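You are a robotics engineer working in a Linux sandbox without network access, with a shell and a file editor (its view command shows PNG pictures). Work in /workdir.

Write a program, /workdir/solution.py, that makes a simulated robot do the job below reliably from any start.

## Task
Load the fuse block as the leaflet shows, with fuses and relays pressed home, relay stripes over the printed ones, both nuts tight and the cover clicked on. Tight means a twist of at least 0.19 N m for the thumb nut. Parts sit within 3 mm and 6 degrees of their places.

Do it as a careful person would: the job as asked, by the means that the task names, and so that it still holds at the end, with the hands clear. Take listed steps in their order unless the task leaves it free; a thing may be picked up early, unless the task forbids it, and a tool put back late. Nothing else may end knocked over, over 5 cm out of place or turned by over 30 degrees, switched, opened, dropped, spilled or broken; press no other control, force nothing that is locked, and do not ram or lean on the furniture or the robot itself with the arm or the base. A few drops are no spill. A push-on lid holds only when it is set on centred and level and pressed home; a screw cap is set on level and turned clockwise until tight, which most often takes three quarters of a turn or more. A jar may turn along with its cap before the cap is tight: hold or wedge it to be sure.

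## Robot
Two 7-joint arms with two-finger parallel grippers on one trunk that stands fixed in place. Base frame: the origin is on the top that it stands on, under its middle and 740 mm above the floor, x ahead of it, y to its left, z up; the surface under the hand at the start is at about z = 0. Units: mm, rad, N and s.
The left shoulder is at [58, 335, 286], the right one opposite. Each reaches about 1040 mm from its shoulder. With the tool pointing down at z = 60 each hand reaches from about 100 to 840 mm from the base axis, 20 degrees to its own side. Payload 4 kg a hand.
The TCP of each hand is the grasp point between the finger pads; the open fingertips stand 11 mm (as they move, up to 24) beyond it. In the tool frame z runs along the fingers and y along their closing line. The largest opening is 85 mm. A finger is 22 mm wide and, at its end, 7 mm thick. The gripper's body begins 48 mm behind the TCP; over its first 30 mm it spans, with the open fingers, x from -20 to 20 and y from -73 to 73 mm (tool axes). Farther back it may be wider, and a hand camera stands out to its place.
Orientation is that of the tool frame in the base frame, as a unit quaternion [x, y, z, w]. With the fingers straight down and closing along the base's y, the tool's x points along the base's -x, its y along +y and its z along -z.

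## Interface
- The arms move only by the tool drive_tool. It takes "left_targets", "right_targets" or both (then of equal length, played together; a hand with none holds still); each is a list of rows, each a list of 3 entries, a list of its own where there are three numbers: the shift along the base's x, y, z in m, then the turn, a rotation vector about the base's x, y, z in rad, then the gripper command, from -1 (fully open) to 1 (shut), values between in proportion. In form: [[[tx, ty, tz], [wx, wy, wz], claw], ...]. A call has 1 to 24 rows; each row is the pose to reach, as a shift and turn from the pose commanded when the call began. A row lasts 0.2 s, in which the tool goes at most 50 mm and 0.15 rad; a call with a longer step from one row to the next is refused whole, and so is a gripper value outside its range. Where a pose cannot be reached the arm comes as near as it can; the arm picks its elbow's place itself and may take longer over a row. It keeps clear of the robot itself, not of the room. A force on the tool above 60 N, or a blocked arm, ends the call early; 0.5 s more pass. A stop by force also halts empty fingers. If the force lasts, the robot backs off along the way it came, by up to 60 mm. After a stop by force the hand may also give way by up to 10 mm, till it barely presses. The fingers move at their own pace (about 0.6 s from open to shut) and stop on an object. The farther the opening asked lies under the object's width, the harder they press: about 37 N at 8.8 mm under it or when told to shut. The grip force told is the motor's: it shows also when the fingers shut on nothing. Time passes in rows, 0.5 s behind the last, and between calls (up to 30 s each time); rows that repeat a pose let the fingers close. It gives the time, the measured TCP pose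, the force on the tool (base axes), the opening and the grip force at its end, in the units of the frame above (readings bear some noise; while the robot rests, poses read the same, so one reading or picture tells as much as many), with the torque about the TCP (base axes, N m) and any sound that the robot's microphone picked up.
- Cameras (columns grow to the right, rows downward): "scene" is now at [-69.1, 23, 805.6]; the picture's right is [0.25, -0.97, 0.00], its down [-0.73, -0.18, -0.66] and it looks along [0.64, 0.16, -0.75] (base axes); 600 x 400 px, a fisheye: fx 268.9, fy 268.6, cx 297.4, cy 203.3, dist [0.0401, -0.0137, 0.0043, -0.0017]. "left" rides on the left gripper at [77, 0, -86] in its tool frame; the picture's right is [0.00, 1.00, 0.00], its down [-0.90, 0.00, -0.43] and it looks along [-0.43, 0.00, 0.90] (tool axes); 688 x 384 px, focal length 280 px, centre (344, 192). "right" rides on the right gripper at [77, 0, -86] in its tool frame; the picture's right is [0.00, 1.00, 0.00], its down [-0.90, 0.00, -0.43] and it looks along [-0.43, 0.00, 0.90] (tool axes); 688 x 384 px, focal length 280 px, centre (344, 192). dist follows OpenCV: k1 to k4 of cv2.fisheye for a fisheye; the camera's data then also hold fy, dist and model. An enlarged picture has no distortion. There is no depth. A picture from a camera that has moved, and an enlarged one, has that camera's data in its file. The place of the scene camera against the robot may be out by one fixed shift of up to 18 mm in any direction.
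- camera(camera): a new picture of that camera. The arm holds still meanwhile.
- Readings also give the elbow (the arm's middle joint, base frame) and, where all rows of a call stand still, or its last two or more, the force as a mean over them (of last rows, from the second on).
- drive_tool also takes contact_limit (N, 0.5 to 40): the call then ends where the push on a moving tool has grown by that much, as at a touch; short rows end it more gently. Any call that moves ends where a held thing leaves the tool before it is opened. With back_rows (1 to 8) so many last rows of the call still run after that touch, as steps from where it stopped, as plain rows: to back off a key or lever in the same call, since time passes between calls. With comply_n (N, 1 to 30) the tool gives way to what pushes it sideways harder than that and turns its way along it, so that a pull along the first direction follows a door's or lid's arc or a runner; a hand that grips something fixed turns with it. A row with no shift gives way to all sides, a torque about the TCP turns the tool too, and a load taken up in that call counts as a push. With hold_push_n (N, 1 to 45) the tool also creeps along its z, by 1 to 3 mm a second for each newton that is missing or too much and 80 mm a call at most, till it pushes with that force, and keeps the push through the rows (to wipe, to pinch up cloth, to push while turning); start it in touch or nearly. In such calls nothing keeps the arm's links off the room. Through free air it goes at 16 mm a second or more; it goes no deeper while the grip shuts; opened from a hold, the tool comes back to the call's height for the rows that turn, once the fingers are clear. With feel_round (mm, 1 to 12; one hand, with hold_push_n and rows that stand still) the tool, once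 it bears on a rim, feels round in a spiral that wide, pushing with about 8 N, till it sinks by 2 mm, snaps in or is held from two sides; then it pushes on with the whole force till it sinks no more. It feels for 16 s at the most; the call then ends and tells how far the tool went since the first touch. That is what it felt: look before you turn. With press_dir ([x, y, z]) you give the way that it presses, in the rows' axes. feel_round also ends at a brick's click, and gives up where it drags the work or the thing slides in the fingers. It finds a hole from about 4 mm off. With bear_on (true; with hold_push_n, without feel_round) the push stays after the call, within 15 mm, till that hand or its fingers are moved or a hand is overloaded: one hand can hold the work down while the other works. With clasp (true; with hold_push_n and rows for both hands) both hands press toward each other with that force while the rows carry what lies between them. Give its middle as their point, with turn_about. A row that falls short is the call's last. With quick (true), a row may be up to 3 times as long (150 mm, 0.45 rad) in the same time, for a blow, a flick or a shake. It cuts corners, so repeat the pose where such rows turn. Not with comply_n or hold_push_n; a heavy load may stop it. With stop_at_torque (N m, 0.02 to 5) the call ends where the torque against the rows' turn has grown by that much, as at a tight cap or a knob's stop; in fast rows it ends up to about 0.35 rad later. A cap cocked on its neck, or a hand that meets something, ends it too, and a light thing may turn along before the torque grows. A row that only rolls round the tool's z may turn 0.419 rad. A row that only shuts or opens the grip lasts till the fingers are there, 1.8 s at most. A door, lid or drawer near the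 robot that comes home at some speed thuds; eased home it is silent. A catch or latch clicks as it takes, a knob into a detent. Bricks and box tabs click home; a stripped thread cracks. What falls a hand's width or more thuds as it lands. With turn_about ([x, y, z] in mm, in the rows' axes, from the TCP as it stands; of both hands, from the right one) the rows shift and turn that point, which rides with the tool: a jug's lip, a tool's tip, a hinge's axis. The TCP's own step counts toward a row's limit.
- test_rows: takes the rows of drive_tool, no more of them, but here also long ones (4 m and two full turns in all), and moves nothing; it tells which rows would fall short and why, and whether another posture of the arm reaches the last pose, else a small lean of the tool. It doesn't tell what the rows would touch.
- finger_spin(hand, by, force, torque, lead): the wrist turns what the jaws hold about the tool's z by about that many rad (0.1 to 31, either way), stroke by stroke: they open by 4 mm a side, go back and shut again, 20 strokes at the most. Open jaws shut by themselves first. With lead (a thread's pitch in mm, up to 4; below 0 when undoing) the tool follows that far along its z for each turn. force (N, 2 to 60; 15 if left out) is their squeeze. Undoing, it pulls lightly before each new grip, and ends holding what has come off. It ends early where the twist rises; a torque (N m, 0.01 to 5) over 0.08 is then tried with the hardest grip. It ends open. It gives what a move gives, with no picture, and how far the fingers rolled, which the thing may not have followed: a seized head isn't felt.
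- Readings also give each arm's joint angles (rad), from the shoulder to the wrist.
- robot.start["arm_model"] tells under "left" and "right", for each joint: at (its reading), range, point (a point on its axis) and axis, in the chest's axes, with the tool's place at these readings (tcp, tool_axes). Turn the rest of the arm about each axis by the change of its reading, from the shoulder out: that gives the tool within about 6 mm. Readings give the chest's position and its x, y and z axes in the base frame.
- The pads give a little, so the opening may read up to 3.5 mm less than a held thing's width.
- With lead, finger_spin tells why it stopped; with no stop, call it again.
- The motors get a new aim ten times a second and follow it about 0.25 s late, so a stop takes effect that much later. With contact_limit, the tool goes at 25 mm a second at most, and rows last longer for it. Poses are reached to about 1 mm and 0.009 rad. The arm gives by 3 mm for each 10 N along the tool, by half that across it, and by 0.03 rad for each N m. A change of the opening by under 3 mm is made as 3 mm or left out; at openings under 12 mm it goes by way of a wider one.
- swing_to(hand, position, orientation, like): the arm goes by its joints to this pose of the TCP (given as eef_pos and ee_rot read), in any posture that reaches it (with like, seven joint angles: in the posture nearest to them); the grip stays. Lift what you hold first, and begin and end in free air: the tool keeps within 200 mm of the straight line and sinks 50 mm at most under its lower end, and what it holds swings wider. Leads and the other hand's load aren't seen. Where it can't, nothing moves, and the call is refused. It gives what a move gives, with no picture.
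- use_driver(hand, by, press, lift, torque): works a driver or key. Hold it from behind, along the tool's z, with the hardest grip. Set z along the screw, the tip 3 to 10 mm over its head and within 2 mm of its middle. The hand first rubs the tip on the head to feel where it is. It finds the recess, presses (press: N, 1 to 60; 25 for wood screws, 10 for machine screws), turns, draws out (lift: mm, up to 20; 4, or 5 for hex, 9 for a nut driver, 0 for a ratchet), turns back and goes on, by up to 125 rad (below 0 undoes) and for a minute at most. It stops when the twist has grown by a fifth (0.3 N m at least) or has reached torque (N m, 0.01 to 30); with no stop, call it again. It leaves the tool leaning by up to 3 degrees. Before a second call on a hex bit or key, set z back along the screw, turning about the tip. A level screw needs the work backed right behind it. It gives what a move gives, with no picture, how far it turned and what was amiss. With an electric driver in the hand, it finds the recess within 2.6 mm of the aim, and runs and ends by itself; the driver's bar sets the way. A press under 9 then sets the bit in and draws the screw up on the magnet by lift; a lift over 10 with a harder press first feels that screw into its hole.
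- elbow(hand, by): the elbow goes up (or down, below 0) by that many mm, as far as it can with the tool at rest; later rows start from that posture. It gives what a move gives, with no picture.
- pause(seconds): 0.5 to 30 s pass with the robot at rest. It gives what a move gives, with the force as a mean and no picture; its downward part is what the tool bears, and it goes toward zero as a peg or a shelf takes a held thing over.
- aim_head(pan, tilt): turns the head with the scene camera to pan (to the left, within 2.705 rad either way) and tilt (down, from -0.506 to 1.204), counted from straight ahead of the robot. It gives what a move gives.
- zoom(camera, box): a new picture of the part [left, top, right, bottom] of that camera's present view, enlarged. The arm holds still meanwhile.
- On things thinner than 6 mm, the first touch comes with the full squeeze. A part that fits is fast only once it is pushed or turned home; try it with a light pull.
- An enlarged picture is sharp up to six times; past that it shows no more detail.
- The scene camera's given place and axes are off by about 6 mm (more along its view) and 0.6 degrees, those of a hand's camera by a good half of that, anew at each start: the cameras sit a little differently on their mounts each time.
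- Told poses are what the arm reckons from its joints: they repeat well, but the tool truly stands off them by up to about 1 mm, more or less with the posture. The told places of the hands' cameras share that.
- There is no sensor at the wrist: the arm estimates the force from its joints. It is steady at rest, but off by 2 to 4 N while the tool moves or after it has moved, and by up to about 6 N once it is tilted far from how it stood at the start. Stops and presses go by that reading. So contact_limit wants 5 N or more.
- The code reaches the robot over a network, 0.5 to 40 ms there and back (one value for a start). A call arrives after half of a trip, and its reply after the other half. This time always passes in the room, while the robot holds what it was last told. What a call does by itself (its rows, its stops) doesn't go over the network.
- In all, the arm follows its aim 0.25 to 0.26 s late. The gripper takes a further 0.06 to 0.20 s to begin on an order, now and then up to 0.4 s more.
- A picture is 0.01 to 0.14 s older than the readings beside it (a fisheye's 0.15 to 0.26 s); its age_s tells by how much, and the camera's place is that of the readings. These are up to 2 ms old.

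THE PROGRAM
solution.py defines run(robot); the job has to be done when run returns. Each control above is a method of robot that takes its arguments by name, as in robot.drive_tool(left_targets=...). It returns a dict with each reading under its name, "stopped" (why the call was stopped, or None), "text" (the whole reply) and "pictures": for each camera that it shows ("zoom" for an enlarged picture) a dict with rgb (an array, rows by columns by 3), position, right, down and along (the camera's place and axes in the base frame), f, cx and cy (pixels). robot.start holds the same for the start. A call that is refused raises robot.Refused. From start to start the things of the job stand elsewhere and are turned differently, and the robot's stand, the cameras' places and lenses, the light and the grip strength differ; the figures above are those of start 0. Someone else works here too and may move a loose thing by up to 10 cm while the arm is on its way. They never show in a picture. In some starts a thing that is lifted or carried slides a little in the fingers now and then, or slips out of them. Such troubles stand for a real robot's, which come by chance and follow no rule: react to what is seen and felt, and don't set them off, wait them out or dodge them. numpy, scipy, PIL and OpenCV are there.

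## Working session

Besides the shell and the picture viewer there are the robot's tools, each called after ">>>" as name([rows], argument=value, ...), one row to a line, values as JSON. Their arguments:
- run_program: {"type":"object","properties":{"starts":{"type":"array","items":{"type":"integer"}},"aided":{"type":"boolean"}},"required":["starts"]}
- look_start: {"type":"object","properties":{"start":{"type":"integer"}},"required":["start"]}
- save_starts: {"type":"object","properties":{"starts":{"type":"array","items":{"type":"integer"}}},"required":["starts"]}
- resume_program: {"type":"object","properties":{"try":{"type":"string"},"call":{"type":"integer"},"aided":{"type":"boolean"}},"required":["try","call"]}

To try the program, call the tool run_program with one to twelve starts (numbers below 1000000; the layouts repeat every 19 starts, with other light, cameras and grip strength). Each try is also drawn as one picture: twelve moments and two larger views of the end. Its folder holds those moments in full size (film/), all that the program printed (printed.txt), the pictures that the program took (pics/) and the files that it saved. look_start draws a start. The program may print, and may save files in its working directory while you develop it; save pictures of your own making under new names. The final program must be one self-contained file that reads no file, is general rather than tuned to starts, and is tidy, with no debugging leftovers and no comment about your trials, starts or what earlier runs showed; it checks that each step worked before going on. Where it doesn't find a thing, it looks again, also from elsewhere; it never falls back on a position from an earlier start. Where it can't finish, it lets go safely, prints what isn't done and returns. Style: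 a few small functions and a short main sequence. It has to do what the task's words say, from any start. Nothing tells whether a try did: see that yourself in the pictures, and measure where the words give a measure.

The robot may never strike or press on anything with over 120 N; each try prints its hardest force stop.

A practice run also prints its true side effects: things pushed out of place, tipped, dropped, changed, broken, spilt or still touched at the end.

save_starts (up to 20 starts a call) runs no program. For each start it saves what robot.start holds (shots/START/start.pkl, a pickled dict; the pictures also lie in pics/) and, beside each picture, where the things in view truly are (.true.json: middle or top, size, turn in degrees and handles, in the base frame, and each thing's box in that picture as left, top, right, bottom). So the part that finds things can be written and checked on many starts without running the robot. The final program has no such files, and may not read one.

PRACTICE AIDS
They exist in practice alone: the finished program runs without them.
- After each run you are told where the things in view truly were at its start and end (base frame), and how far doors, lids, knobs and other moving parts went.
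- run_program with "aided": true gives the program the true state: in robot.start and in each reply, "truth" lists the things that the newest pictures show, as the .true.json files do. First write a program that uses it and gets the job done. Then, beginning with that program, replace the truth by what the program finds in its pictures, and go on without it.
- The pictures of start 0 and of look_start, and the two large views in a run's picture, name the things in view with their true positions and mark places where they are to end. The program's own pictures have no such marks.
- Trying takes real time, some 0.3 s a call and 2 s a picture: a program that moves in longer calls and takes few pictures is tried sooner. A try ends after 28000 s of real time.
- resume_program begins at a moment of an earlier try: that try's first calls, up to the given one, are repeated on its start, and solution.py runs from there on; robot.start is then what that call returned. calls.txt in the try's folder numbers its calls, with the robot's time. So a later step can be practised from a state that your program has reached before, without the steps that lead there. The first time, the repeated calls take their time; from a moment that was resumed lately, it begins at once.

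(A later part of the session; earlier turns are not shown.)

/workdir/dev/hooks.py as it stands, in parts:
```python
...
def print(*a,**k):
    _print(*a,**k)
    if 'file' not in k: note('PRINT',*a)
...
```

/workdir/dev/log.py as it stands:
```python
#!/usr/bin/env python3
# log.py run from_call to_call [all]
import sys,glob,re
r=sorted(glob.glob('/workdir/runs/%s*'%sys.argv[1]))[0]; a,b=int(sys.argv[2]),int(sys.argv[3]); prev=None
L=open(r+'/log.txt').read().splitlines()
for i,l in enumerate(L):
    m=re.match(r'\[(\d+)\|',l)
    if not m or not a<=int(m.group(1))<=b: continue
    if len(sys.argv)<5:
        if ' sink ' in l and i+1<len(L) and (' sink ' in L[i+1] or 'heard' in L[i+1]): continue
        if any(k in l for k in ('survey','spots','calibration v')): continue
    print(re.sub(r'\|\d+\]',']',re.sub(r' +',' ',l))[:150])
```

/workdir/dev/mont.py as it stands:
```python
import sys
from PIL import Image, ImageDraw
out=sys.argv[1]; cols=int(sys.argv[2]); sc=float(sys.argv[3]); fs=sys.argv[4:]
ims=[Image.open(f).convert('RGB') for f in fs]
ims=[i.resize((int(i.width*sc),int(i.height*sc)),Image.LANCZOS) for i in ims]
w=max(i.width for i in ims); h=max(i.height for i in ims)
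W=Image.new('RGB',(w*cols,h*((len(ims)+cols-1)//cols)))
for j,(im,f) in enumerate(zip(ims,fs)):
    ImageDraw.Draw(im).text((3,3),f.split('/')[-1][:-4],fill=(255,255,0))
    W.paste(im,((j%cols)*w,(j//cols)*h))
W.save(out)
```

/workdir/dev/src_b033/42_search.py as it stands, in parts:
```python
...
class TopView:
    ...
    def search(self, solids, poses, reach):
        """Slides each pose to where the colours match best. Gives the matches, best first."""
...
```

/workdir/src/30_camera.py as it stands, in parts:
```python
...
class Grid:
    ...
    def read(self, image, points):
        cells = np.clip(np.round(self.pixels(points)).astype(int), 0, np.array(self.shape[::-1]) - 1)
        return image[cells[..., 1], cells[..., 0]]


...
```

```bash
cd /workdir; cat > dev/picks.py <<'E'
import sys,re,glob,numpy as np
for d in sorted(sum([glob.glob('/workdir/runs/%s*'%a) for a in sys.argv[1:]],[])):
    L=open(d+'/log.txt').read().splitlines(); ex=[]
    for i,l in enumerate(L):
        m=re.search(r'examine (d\d+) q (\S+) at \[([^\]]*)\] up \[[^\]]*\] (\S+) (\S+) (\d+)',l)
        if m: ex.append(m)
        if ' PLAN ' in l: name=re.search(r'PLAN (.*?) (left|right)',l).group(1)
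        m=re.search(r'\[(\d+)\|\d+\] pick (d\d+) q (\S+) at \[([^\]]*)\]',l)
        if m:
            p=np.array(m.group(4).split(),float); e=min(ex[::-1],key=lambda e:np.linalg.norm(np.array(e.group(3).split(),float)-p)>12)
            nxt=[x for x in L[i+1:i+4] if 'PRINT' in x]
            q=float(m.group(3)); bad=nxt and ('fingers' in nxt[0] or 'longer' in nxt[0]) and 'hand' not in ' '.join(L[i+1:i+2]).replace('hand):','')
            if q<0.55 or float(e.group(2))<0.6 or bad: print(d[-11:],m.group(1),name,e.group(1),'q',e.group(2),'sh %.2f'%float(e.group(5)),'lv',e.group(6),'|',m.group(2),q,p.round(),nxt[0].split(': ',1)[1][:40] if nxt else '')
            ex=[]
E
python3 dev/picks.py 041
```

```text
041_start38 462 red fuse 8 d062 q 0.98 sh 0.79 lv 0 | d063 0.82 [163. 133.   5.] the fingers came down on something
041_start38 480 red fuse 8 d065 q 0.98 sh 0.79 lv 0 | d066 0.91 [162. 132.   5.] the fingers came down on something
041_start38 711 relay 1 d097 q 0.86 sh 0.75 lv 0 | d098 0.78 [ 284. -298.   14.] the fingers came down on something
041_start38 730 relay 1 d100 q 0.83 sh 0.77 lv 0 | d101 0.81 [ 284. -299.   14.] the fingers came down on something
041_start38 749 relay 1 d103 q 0.84 sh 0.76 lv 0 | d104 0.66 [ 284. -298.   14.] the fingers came down on something
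041_start40 285 blue fuse 4 d033 q 0.97 sh 0.89 lv 0 | d034 0.85 [141. 160.   5.] the fingers missed the part
041_start40 1310 relay 3 d127 q 0.52 sh 0.39 lv 0 | d218 0.32 [370. 108.  28.] the part is no longer there
041_start40 2369 relay 3 d365 q 0.36 sh 0.36 lv 0 | d433 0.39 [370. 108.  28.] the part is no longer there
041_start45 50 yellow fuse 1 d003 q 0.98 sh 0.84 lv 0 | d004 0.82 [372. 334.   5.] the fingers missed the part
041_start45 1734 fuse puller d190 q 0.76 sh 0.65 lv 0 | d191 0.52 [ 482. -215.   24.] 
041_start46 786 relay 2 d102 q 0.74 sh 0.83 lv 0 | d103 0.69 [ 429. -149.   14.] the fingers came down on something
041_start47 253 blue fuse 4 d030 q 0.95 sh 0.83 lv 0 | d031 0.79 [375. -49.   5.] the fingers missed the part
041_start47 724 relay 2 d092 q 0.7 sh 0.80 lv 0 | d093 0.74 [ 249. -414.   14.] the fingers came down on something
041_start47 739 relay 2 d095 q 0.74 sh 0.81 lv 0 | d096 0.77 [ 248. -415.   14.] the fingers came down on something
041_start47 2524 fuse puller d279 q 0.35 sh -0.24 lv 0 | d317 0.47 [ 147. -261.   24.] 
041_start47 2565 fuse puller d325 q 0.51 sh 0.66 lv 9 | d326 0.21 [ 658. -489.   12.] the fingers missed the part
041_start47 2650 fuse puller d347 q 0.52 sh 0.56 lv 9 | d348 0.12 [472.   9.  21.] the fingers missed the part
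041_start47 2890 fuse puller d398 q 0.55 sh 0.64 lv 9 | d399 0.21 [ 659. -502.   15.] the fingers missed the part
041_start51 320 yellow fuse 5 d039 q 0.89 sh 0.64 lv 0 | d040 0.46 [360. 312.   5.] 
041_start51 1637 fuse puller d186 q 0.59 sh 0.66 lv 0 | d187 0.67 [ 333. -244.   24.] 
```

```bash
cd /workdir; python3 dev/mont.py pics/m.png 4 0.7 runs/041_start38/d06[236]* runs/041_start38/d069* runs/041_start38/d09[78]* runs/041_start38/d10[147]* runs/041_start46/d10[23]* runs/041_start47/d09[2369]* runs/041_start51/d040*; python3 dev/log.py 041_start38 455 505; python3 dev/log.py 041_start38 700 800;  python3 dev/log.py 041_start46 780 810; python3 dev/log.py 041_start47 718 760
```

```text
[455] find 0.76
[459] examine d062 q 0.98 at [163.1 132.2 4.6] up [1. 0. 0.] 429.17 0.788706 0
[459] PLAN red fuse 8 right w 30.0 m 6 z [ 0. -0. -1.] landing None
[462] pick d063 q 0.82 at [162.8 132.9 4.6] up [1. 0. 0.] 1 [ 1. 0. -0.]
[464] call right drive_tool stopped in row 6 (right hand): CONTACT
[464] PRINT red fuse 8: the fingers came down on something
[473] find 0.76
[477] examine d065 q 0.98 at [163.1 132.3 4.6] up [1. 0. 0.] 429.71 0.7918757 0
[477] PLAN red fuse 8 right w 30.0 m 6 z [ 0. -0. -1.] landing None
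[480] pick d066 q 0.91 at [162.1 132.4 4.6] up [1. 0. 0.] 1 [ 1. 0. -0.]
[482] call right drive_tool stopped in row 6 (right hand): CONTACT
[482] PRINT red fuse 8: the fingers came down on something
[491] find 0.76
[495] examine d068 q 0.97 at [163.1 132.2 4.6] up [1. 0. 0.] 432.83 0.79983133 0
[495] PLAN red fuse 8 right w 30.0 m 6 z [ 0. -0. -1.] landing (array([ 88., 122., 5.]), array([1., 0., 0.]))
[498] pick d069 q 0.9 at [163.3 132.7 4.6] up [1. 0. 0.] 1 [ 1. 0. -0.]
[702] find 0.73
[705] examine d097 q 0.86 at [ 282.2 -297.4 13.8] up [1. 0. 0.] 507.89 0.7467271 0
[705] PLAN relay 1 left w 27.7 m 6 z [ 0. -0. -1.] landing None
[711] pick d098 q 0.78 at [ 283.6 -298.5 13.7] up [1. 0. 0.] 1 [ 1. -0. 0.]
[713] call left drive_tool stopped in row 9 (left hand): CONTACT
[713] PRINT relay 1: the fingers came down on something
[721] find 0.74
[724] examine d100 q 0.83 at [ 282.5 -297.5 13.8] up [1. 0. 0.] 515.64 0.7701328 0
[724] PLAN relay 1 left w 27.7 m 6 z [-0. -0. -1.] landing None
[730] pick d101 q 0.81 at [ 284.3 -298.6 13.7] up [1. 0. 0.] 1 [ 1. -0. -0.]
[732] call left drive_tool stopped in row 9 (left hand): CONTACT
[732] PRINT relay 1: the fingers came down on something
[740] find 0.74
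[743] examine d103 q 0.84 at [ 282.3 -297.4 13.8] up [1. 0. 0.] 514.0 0.7609205 0
[743] PLAN relay 1 left w 27.7 m 6 z [ 0. -0. -1.] landing (array([ 350., -273., 14.]), array([1., 0., 0.]))
[749] pick d104 q 0.66 at [ 283.6 -298.4 13.7] up [1. 0. 0.] 1 [ 1. -0. -0.]
[751] call left drive_tool stopped in row 9 (left hand): CONTACT
[751] PRINT relay 1: the fingers came down on something
[760] find 0.74
[763] examine d106 q 0.64 at [ 482.4 -158.6 13.8] up [1. 0. 0.] 555.19 0.8267253 0
[763] PLAN relay 1 right w 27.7 m 6 z [-0. 0. -1.] landing None
[766] pick d107 q 0.81 at [ 483.2 -158.2 13.7] up [1. 0. 0.] 1 [ 1. -0. 0.]
[779] in hand d108 q 0.78 at [ 530.9 -283.5 138. ] up [1. 0. 0.] [ 1.6 0.9 -2.6 0.1 -1.2 0. ]
[790] block d109 q 0.74 [-0.9 0.2 0.3 0.2 -0.1 0.8]
[790] in hand d110 q 0.84 at [297.7 -40.7 82.9] up [0. 0. 1.] [-2. -1.1 -1.4 0.5 -2.1 -0.3]
[793] call left drive_tool stopped in row 12 (left hand): CONTACT
[796] touch 21.26 [ 1.31 -4.02 21.26] [-0.1 1.1 0.1]
[797] block d111 q 0.64 [ 0. 0. 0. 0.2 -0.2 0. ]
[797] in hand d112 q 0.46 at [298.1 -42.3 49.6] up [0. 0. 1.] [ 1.4 0.7 -0.1 -0. -0.8 -0.2]
[800] call left drive_tool stopped in row 5 (left hand): CONTACT
[780] find 0.77
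[783] examine d102 q 0.74 at [ 429.2 -149.8 13.9] up [1. 0. 0.] 561.32 0.8302989 0
[783] PLAN relay 2 right w 27.7 m 6 z [-0. 0. -1.] landing None
[786] pick d103 q 0.69 at [ 428.8 -149.4 13.7] up [1. 0. 0.] 1 [ 1. -0. 0.]
[788] call right drive_tool stopped in row 9 (right hand): CONTACT
[788] PRINT relay 2: the fingers came down on something
[796] find 0.78
[799] examine d105 q 0.73 at [ 429. -149.8 13.8] up [1. 0. 0.] 553.0 0.82011 0
[799] PLAN relay 2 left w 27.7 m 6 z [-0. 0. -1.] landing None
[805] pick d106 q 0.75 at [ 429. -152. 13.7] up [1. 0. 0.] 1 [ 1. -0. 0.]
[718] find 0.78
[721] examine d092 q 0.7 at [ 248.7 -414.6 13.8] up [1. 0. 0.] 553.6 0.80046976 0
[721] PLAN relay 2 right w 27.7 m 6 z [-0.17 0.2 -0.97] landing (array([ 320., -513., 14.]), array([1., 0., 0.]))
[724] pick d093 q 0.74 at [ 249.2 -414.2 13.6] up [1. 0. 0.] 1 [ 1. -0.01 -0. ]
[726] call right drive_tool stopped in row 9 (right hand): CONTACT
[726] PRINT relay 2: the fingers came down on something
[733] find 0.78
[736] examine d095 q 0.74 at [ 248.2 -414.8 13.8] up [1. 0. 0.] 547.26 0.8062714 0
[736] PLAN relay 2 right w 27.7 m 6 z [-0.17 0.19 -0.97] landing (array([ 320., -513., 14.]), array([1., 0., 0.]))
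[739] pick d096 q 0.77 at [ 248.5 -414.8 13.7] up [1. 0. 0.] 1 [ 1. 0. -0.]
[741] call right drive_tool stopped in row 9 (right hand): CONTACT
[741] PRINT relay 2: the fingers came down on something
[748] find 0.78
[751] examine d098 q 0.66 at [ 380.4 -417.3 13.8] up [1. 0. 0.] 447.91 0.6609325 0
[751] PLAN relay 2 right w 27.7 m 6 z [-0. -0.01 -1. ] landing (array([ 380., -513., 14.]), array([1., 0., 0.]))
[754] pick d099 q 0.76 at [ 380.5 -417. 13.6] up [1. 0. 0.] 1 [1. 0.01 0. ]
```

View /workdir/pics/m.png

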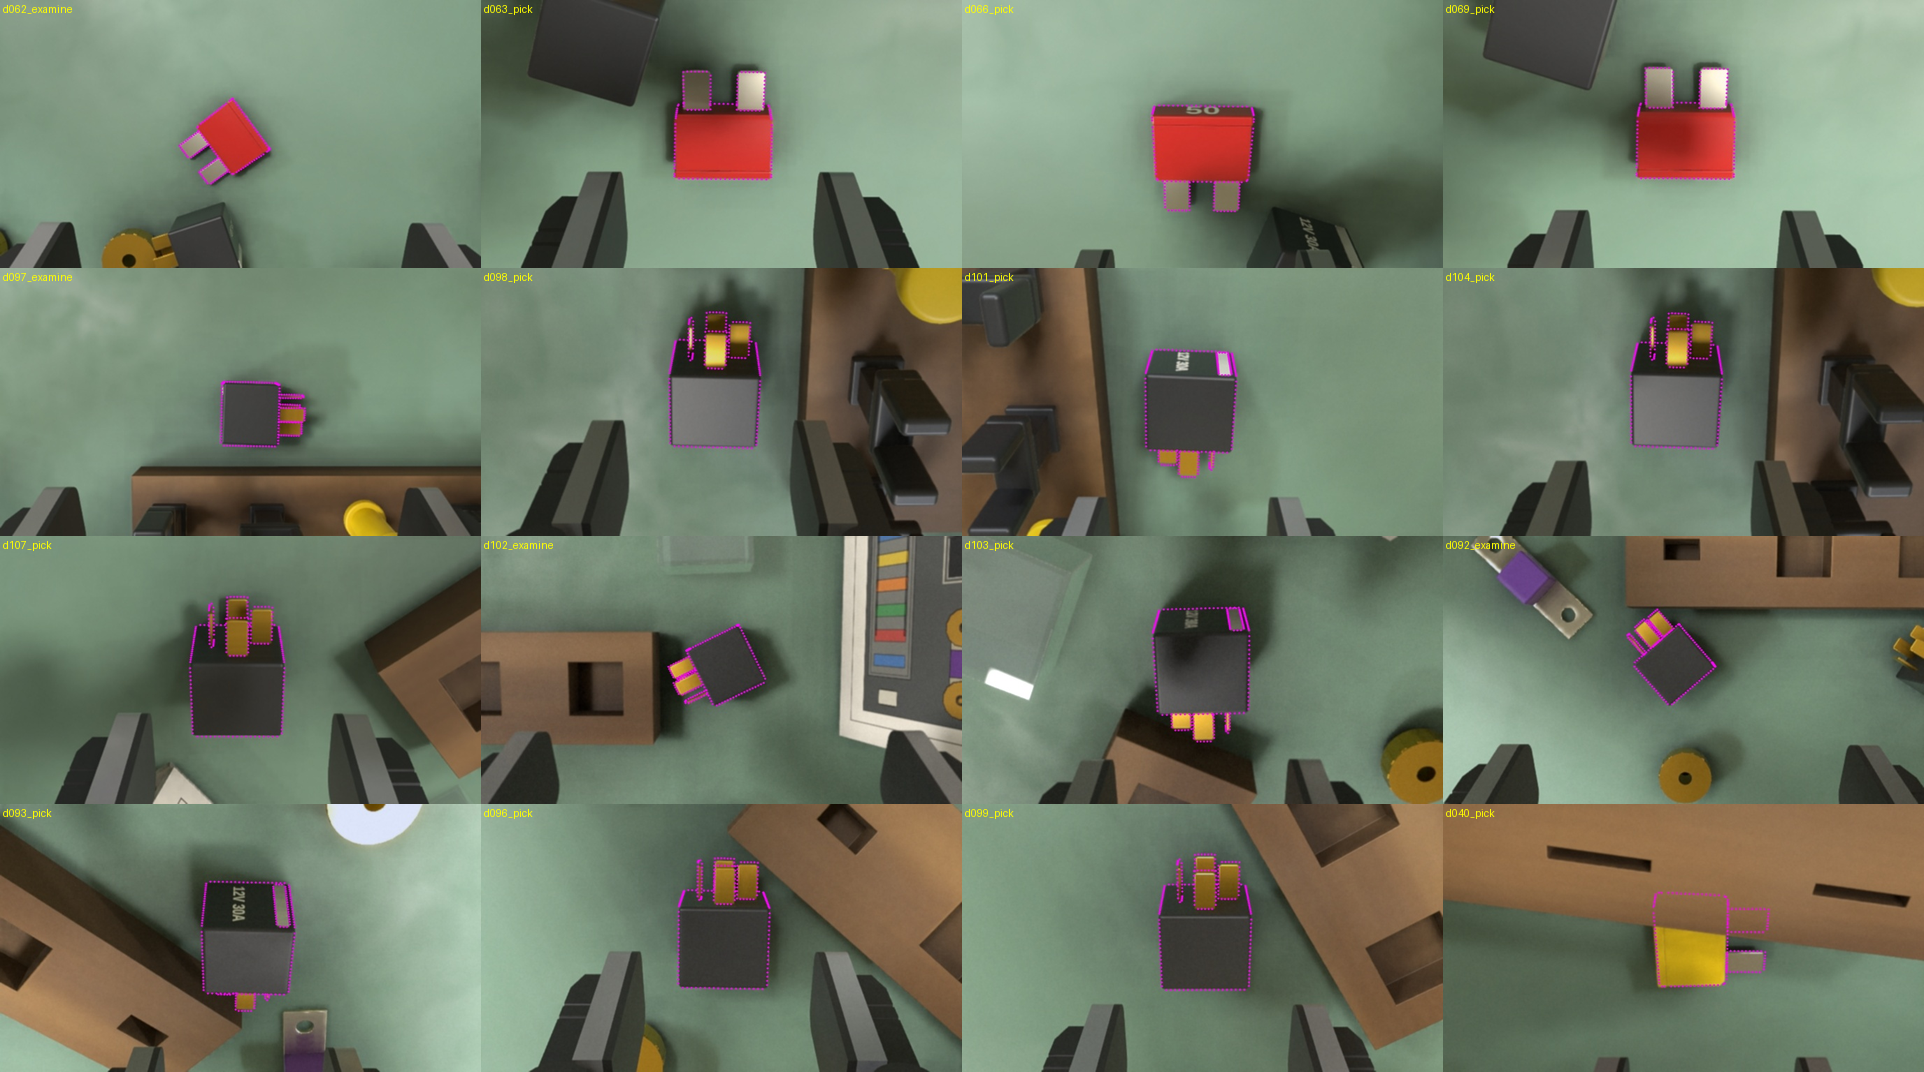

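```bash
cd /workdir; cat > dev/slips.py <<'E'
import sys,re,glob,numpy as np
for d in sorted(sum([glob.glob('/workdir/runs/%s*'%a) for a in sys.argv[1:]],[])):
    L=open(d+'/log.txt').read().splitlines()
    for i,l in enumerate(L):
        if 'PRINT' in l and ('left the tool' in l or 'should be in' in l):
            prev=[x.split('] ')[1].split()[0] for x in L[max(0,i-8):i] if re.search(r'\] (pick|in hand|touch|block|stroke)',x)]
            c=[x for x in L[i-2:i] if ' call ' in x]
            sv=[x for x in L[i:i+6] if 'survey' in x]; blk=np.array(re.search(r'\[([^\]]*)\] cpu',sv[0]).group(1).split(),float) if sv else None
            nxt=[x for x in L[i:] if '] pick' in x or 'in sight' in x or 'be taken' in x][:1]
            m=nxt and re.search(r'at \[([^\]]*)\]',nxt[0])
            print(d[-11:],l.split('PRINT')[0].split('|')[0],l.split('PRINT ')[1].split(':')[0],prev[-2:],c[-1].split()[3] if c else '', 'thud' if c and 'thud' in c[-1] else '','->',np.array(m.group(1).split(),float).round() if m else nxt and nxt[0][-25:],'block',blk[:2].round())
E
python3 dev/slips.py 033 041
```

```text
033_start21 [452 green fuse 7 ['block', 'pick'] swing_to thud -> [121.  66.  11.] block [328.  20.]
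033_start21 [1339 nut 1 ['block', 'pick'] drive_tool  -> [ 125. -230.    7.] block [329.  19.]
033_start27 [2059 relay 2 ['pick', 'pick'] drive_tool  -> [122. -35.  14.] block [274.  31.]
033_start31 [972 relay 2 ['pick', 'in'] swing_to thud -> [ 174. -129.   14.] block [321.  45.]
033_start31 [2715 nut 2 ['pick', 'pick'] drive_tool  -> [ 126. -184.    7.] block [323.  44.]
033_start32 [750 blue fuse 9 ['pick', 'pick'] drive_tool  -> [485. 238.   5.] block [290.  -4.]
033_start33 [1202 nut 1 ['stroke', 'stroke'] drive_tool  -> [ 368. -252.    7.] block [334. -17.]
033_start35 [893 nut 1 ['block', 'pick'] drive_tool  -> [89. 68.  7.] block [344.   5.]
033_start35 [914 nut 1 ['pick'] swing_to thud -> [ 70. 105.   7.] block [346.   5.]
041_start38 [695 relay 1 ['block', 'in'] drive_tool  -> [ 284. -298.   14.] block [327.  52.]
041_start38 [807 relay 1 ['block', 'in']   -> [ 284. -298.   14.] block [327.  52.]
041_start40 [366 yellow fuse 5 ['pick'] swing_to thud -> [521. 286.   5.] block [328.  18.]
041_start41 [338 yellow fuse 5 ['pick', 'in'] swing_to thud -> [297. 149.   5.] block [248. -10.]
041_start41 [372 yellow fuse 5 ['pick', 'in'] swing_to  -> [284.  37.  31.] block [248. -10.]
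041_start42 [54 yellow fuse 1 ['pick'] swing_to thud -> [488. 303.   5.] block [306. -58.]
041_start42 [587 blue fuse 9 ['pick'] drive_tool  -> [159.  23.   5.] block [304. -58.]
041_start45 [275 blue fuse 4 ['pick', 'in'] swing_to thud -> [567. 471.   5.] block [331. -47.]
041_start45 [291 blue fuse 4 ['pick'] drive_tool  -> [569. 504.   5.] block [331. -47.]
041_start45 [680 blue fuse 9 ['pick', 'in'] swing_to thud -> [508. 203.   5.] block [328. -48.]
041_start46 [250 blue fuse 4 ['pick'] swing_to thud -> [385. 504.   5.] block [278.  38.]
041_start46 [887 relay 3 ['pick'] swing_to thud -> [ 132. -223.   14.] block [276.  39.]
041_start46 [1339 nut 1 ['stroke', 'stroke'] drive_tool  -> [ 348. -334.    9.] block [266.  30.]
041_start50 [54 yellow fuse 1 ['pick'] swing_to thud -> [496. 350.   5.] block [321.  45.]
041_start50 [581 blue fuse 9 ['pick', 'in'] swing_to thud ->  the part cannot be taken block [322.  43.]
041_start53 [539 blue fuse 9 ['pick'] drive_tool  -> [104. 130.   4.] block [193.   6.]
```

```bash
cd /workdir; cat > dev/inhand.py <<'E'
import sys,re,glob,numpy as np
from collections import defaultdict
T=defaultdict(list)
for d in sorted(sum([glob.glob('/workdir/runs/%s*'%a) for a in sys.argv[1:]],[])):
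    L=open(d+'/log.txt').read().splitlines()
    for i,l in enumerate(L):
        if ' PLAN ' in l: name=re.search(r'PLAN (.*?) (left|right)',l).group(1); k=0
        m=re.search(r'\[(\d+)\|\d+\] in hand (d\d+) q (\S+) at .* up \[[^\]]*\] \[([^\]]*)\]',l)
        if m:
            v=np.array(m.group(4).split(),float); q=float(m.group(3)); where='seat' if 'block' in L[i-1] else 'meet'
            kind=[w for w in ('puller','link','fuse','relay','nut','cover') if w in name][0]
            T[kind,where].append((q,*v)); k+=1
            nxt=[x for x in L[i+1:i+6] if ' touch ' in x][:1]
            if abs(v[4])>5 or abs(v[0])>4.5 or q<0.5: print(d[-11:],m.group(1),m.group(2),name,where,k,q,v,re.sub(' +',' ',nxt[0].split('] ',1)[1])[:32] if nxt and where=='seat' else '') if kind!='puller' else None
for k,a in sorted(T.items()):
    a=np.array(a); print(k,len(a),'q',np.percentile(a[:,0],[0,10,50]).round(2),'slide',np.percentile(abs(a[:,1]),[50,90,100]).round(1),'tip',np.percentile(abs(a[:,5]),[50,90,100]).round(1))
E
python3 dev/inhand.py 041
```

```text
041_start38 288 d039 yellow fuse 5 seat 2 0.74 [-5.4 -0.5 -0.2 -0.2  1.6  0.1] touch 14.76 [0.2 0.86 7.06] [-2.
041_start38 797 d112 relay 1 seat 3 0.46 [ 1.4  0.7 -0.1 -0.  -0.8 -0.2] touch 15.44 [ 0. -0.68 15.34] [-
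041_start38 807 d114 relay 1 seat 4 0.23 [ 0.4  2.1 -0.  -0.2  0.1  0.1] 
041_start40 638 d083 blue fuse 9 seat 2 0.79 [-8.   0.4 -0.6 -0.1  1.3  0.1] touch 16.81 [ 0.46 -0.08 16.81] 
041_start41 133 d016 red fuse 2 meet 1 0.54 [ -2.6   0.2  -2.2  -0.  -11.9   0.5] 
041_start42 497 d065 green fuse 7 seat 2 0.82 [-5.8  0.4 -0.4  0.   1.2  0.2] touch 9.04 [0.27 0.01 5.94] [-0.
041_start45 560 d070 green fuse 7 seat 2 0.49 [-1.7  0.4  0.2 -0.2 -0.3 -0.3] touch 15.26 [ 0.32 -0.09 15.26] 
041_start45 706 d090 blue fuse 9 meet 1 0.58 [  4.5  -1.    0.9   0.2 -13.2  -0.8] 
041_start45 718 d092 blue fuse 9 seat 2 0.77 [-8.   0.2  0.6 -0.7 16.5 -0.3] touch 6.9 [ 0.85 -0.03 4.2 ] [ 1
041_start45 777 d098 relay 1 meet 1 0.63 [ -1.3   0.3  -3.2   0.3 -13.6  -0.5] 
041_start45 872 d113 relay 2 seat 2 0.9 [ 3.6  1.  -0.7  0.1 -5.5  0.2] touch 8.29 [ 0.18 -0.49 8.29] [ 
041_start46 619 d077 red fuse 8 seat 2 0.86 [-4.8 -0.8 -0.3  0.2  2.2  0.2] touch 7.29 [ 0.85 -0.43 4.39] [ 
('cover', 'seat') 12 q [0.74 0.77 0.82] slide [0.8 2.4 2.9] tip [0.  0.2 0.3]
('fuse', 'meet') 110 q [0.54 0.68 0.76] slide [0.8 2.2 4.5] tip [ 1.3  1.9 13.2]
('fuse', 'seat') 110 q [0.49 0.66 0.77] slide [1.  2.7 8. ] tip [ 0.6  1.5 16.5]
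('link', 'seat') 12 q [0.71 0.77 0.82] slide [1.4 2.1 3.1] tip [0.5 0.9 1.1]
('nut', 'seat') 24 q [0.71 0.72 0.82] slide [0.8 1.9 2.2] tip [0.6 1.4 1.8]
('puller', 'meet') 1 q [0.52 0.52 0.52] slide [1.5 1.5 1.5] tip [0.1 0.1 0.1]
('puller', 'seat') 32 q [0.37 0.47 0.55] slide [ 6.9 12.  17.1] tip [ 1.  13.5 16.6]
('relay', 'meet') 35 q [0.55 0.62 0.72] slide [1.  2.2 4. ] tip [ 0.7  2.8 13.6]
('relay', 'seat') 53 q [0.23 0.78 0.88] slide [1.  2.1 3.6] tip [0.9 2.4 5.5]
```

```bash
cd /workdir; python3 dev/mont.py pics/m.png 3 0.9 runs/041_start41/d016* runs/041_start45/d09[028]* runs/041_start45/d100* runs/041_start38/d1{08,10,12,14}*;  python3 dev/log.py 041_start38 790 830; python3 dev/log.py 041_start45 775 800; python3 dev/log.py 041_start41 130 155
```

```text
[790] block d109 q 0.74 [-0.9 0.2 0.3 0.2 -0.1 0.8]
[790] in hand d110 q 0.84 at [297.7 -40.7 82.9] up [0. 0. 1.] [-2. -1.1 -1.4 0.5 -2.1 -0.3]
[793] call left drive_tool stopped in row 12 (left hand): CONTACT
[796] touch 21.26 [ 1.31 -4.02 21.26] [-0.1 1.1 0.1]
[797] block d111 q 0.64 [ 0. 0. 0. 0.2 -0.2 0. ]
[797] in hand d112 q 0.46 at [298.1 -42.3 49.6] up [0. 0. 1.] [ 1.4 0.7 -0.1 -0. -0.8 -0.2]
[800] call left drive_tool stopped in row 5 (left hand): CONTACT
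[804] touch 15.44 [ 0. -0.68 15.34] [-0.3 0.3 -2.4]
[805] call left drive_tool the left tool went since the first touch: [-0.8, -2.0, 0.0]
[805] felt [-0.6 -2.48 15.34] [3.9 1.4 6.8]
[807] block d113 q 0.59 [ 0.1 -0. 0. 0.1 -0.1 0.1]
[807] in hand d114 q 0.23 at [292.6 -40.1 79.8] up [0. 0. 1.] [ 0.4 2.1 -0. -0.2 0.1 0.1]
[807] PRINT relay 1: the part is not where it should be in the fingers
[819] find 0.73
[822] examine d116 q 0.82 at [ 282.5 -297.6 13.8] up [1. 0. 0.] 516.7 0.7708483 0
[822] PLAN relay 1 left w 27.7 m 6 z [ 0. -0. -1.] landing (array([ 350., -273., 14.]), array([1., 0., 0.]))
[828] pick d117 q 0.82 at [ 284.5 -298.4 13.6] up [1. 0. 0.] 1 [ 1. -0. -0.]
[777] in hand d098 q 0.63 at [ 529.5 -360.2 133.5] up [1. 0. 0.] [ -1.3 0.3 -3.2 0.3 -13.6 -0.5]
[792] block d099 q 0.88 [ 0. -1.6 -0.2 0. -0.1 -0.8]
[792] in hand d100 q 0.84 at [356.5 41.2 83.7] up [0. 0. 1.] [-0.3 -0.5 0.6 -0.3 2.9 0.2]
[795] call right drive_tool stopped in row 13 (right hand): CONTACT
[798] touch 6.91 [0.25 0.24 6.91] [ 1. -0.7 1.7]
[799] block d101 q 0.85 [-0.2 0.3 0.3 0.1 -0.2 0. ]
[799] in hand d102 q 0.81 at [357. 43.6 43.5] up [0. 0. 1.] [-2. 0.1 -0.1 0.3 -0.5 -0.2]
[133] in hand d016 q 0.54 at [259.4 391. 132.1] up [1. 0. 0.] [ -2.6 0.2 -2.2 -0. -11.9 0.5]
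[146] block d017 q 0.98 [-1.4 1.2 -0.1 0. 0.3 0.8]
[146] in hand d018 q 0.63 at [277.7 -84.9 80.5] up [0. 0. 1.] [ 1.7 -0.2 -0. -0.3 2.8 -0.3]
[149] call right drive_tool stopped in row 10 (right hand): CONTACT
[152] touch 11.63 [ 0.18 0.06 11.63] [-0.8 -0.2 1. ]
[153] block d019 q 0.98 [-0.1 -0. -0.3 0.1 0.2 0. ]
[153] in hand d020 q 0.78 at [278.1 -83.1 45.4] up [0. 0. 1.] [-0.7 -0.2 0. -0.1 2.7 -0.1]
```

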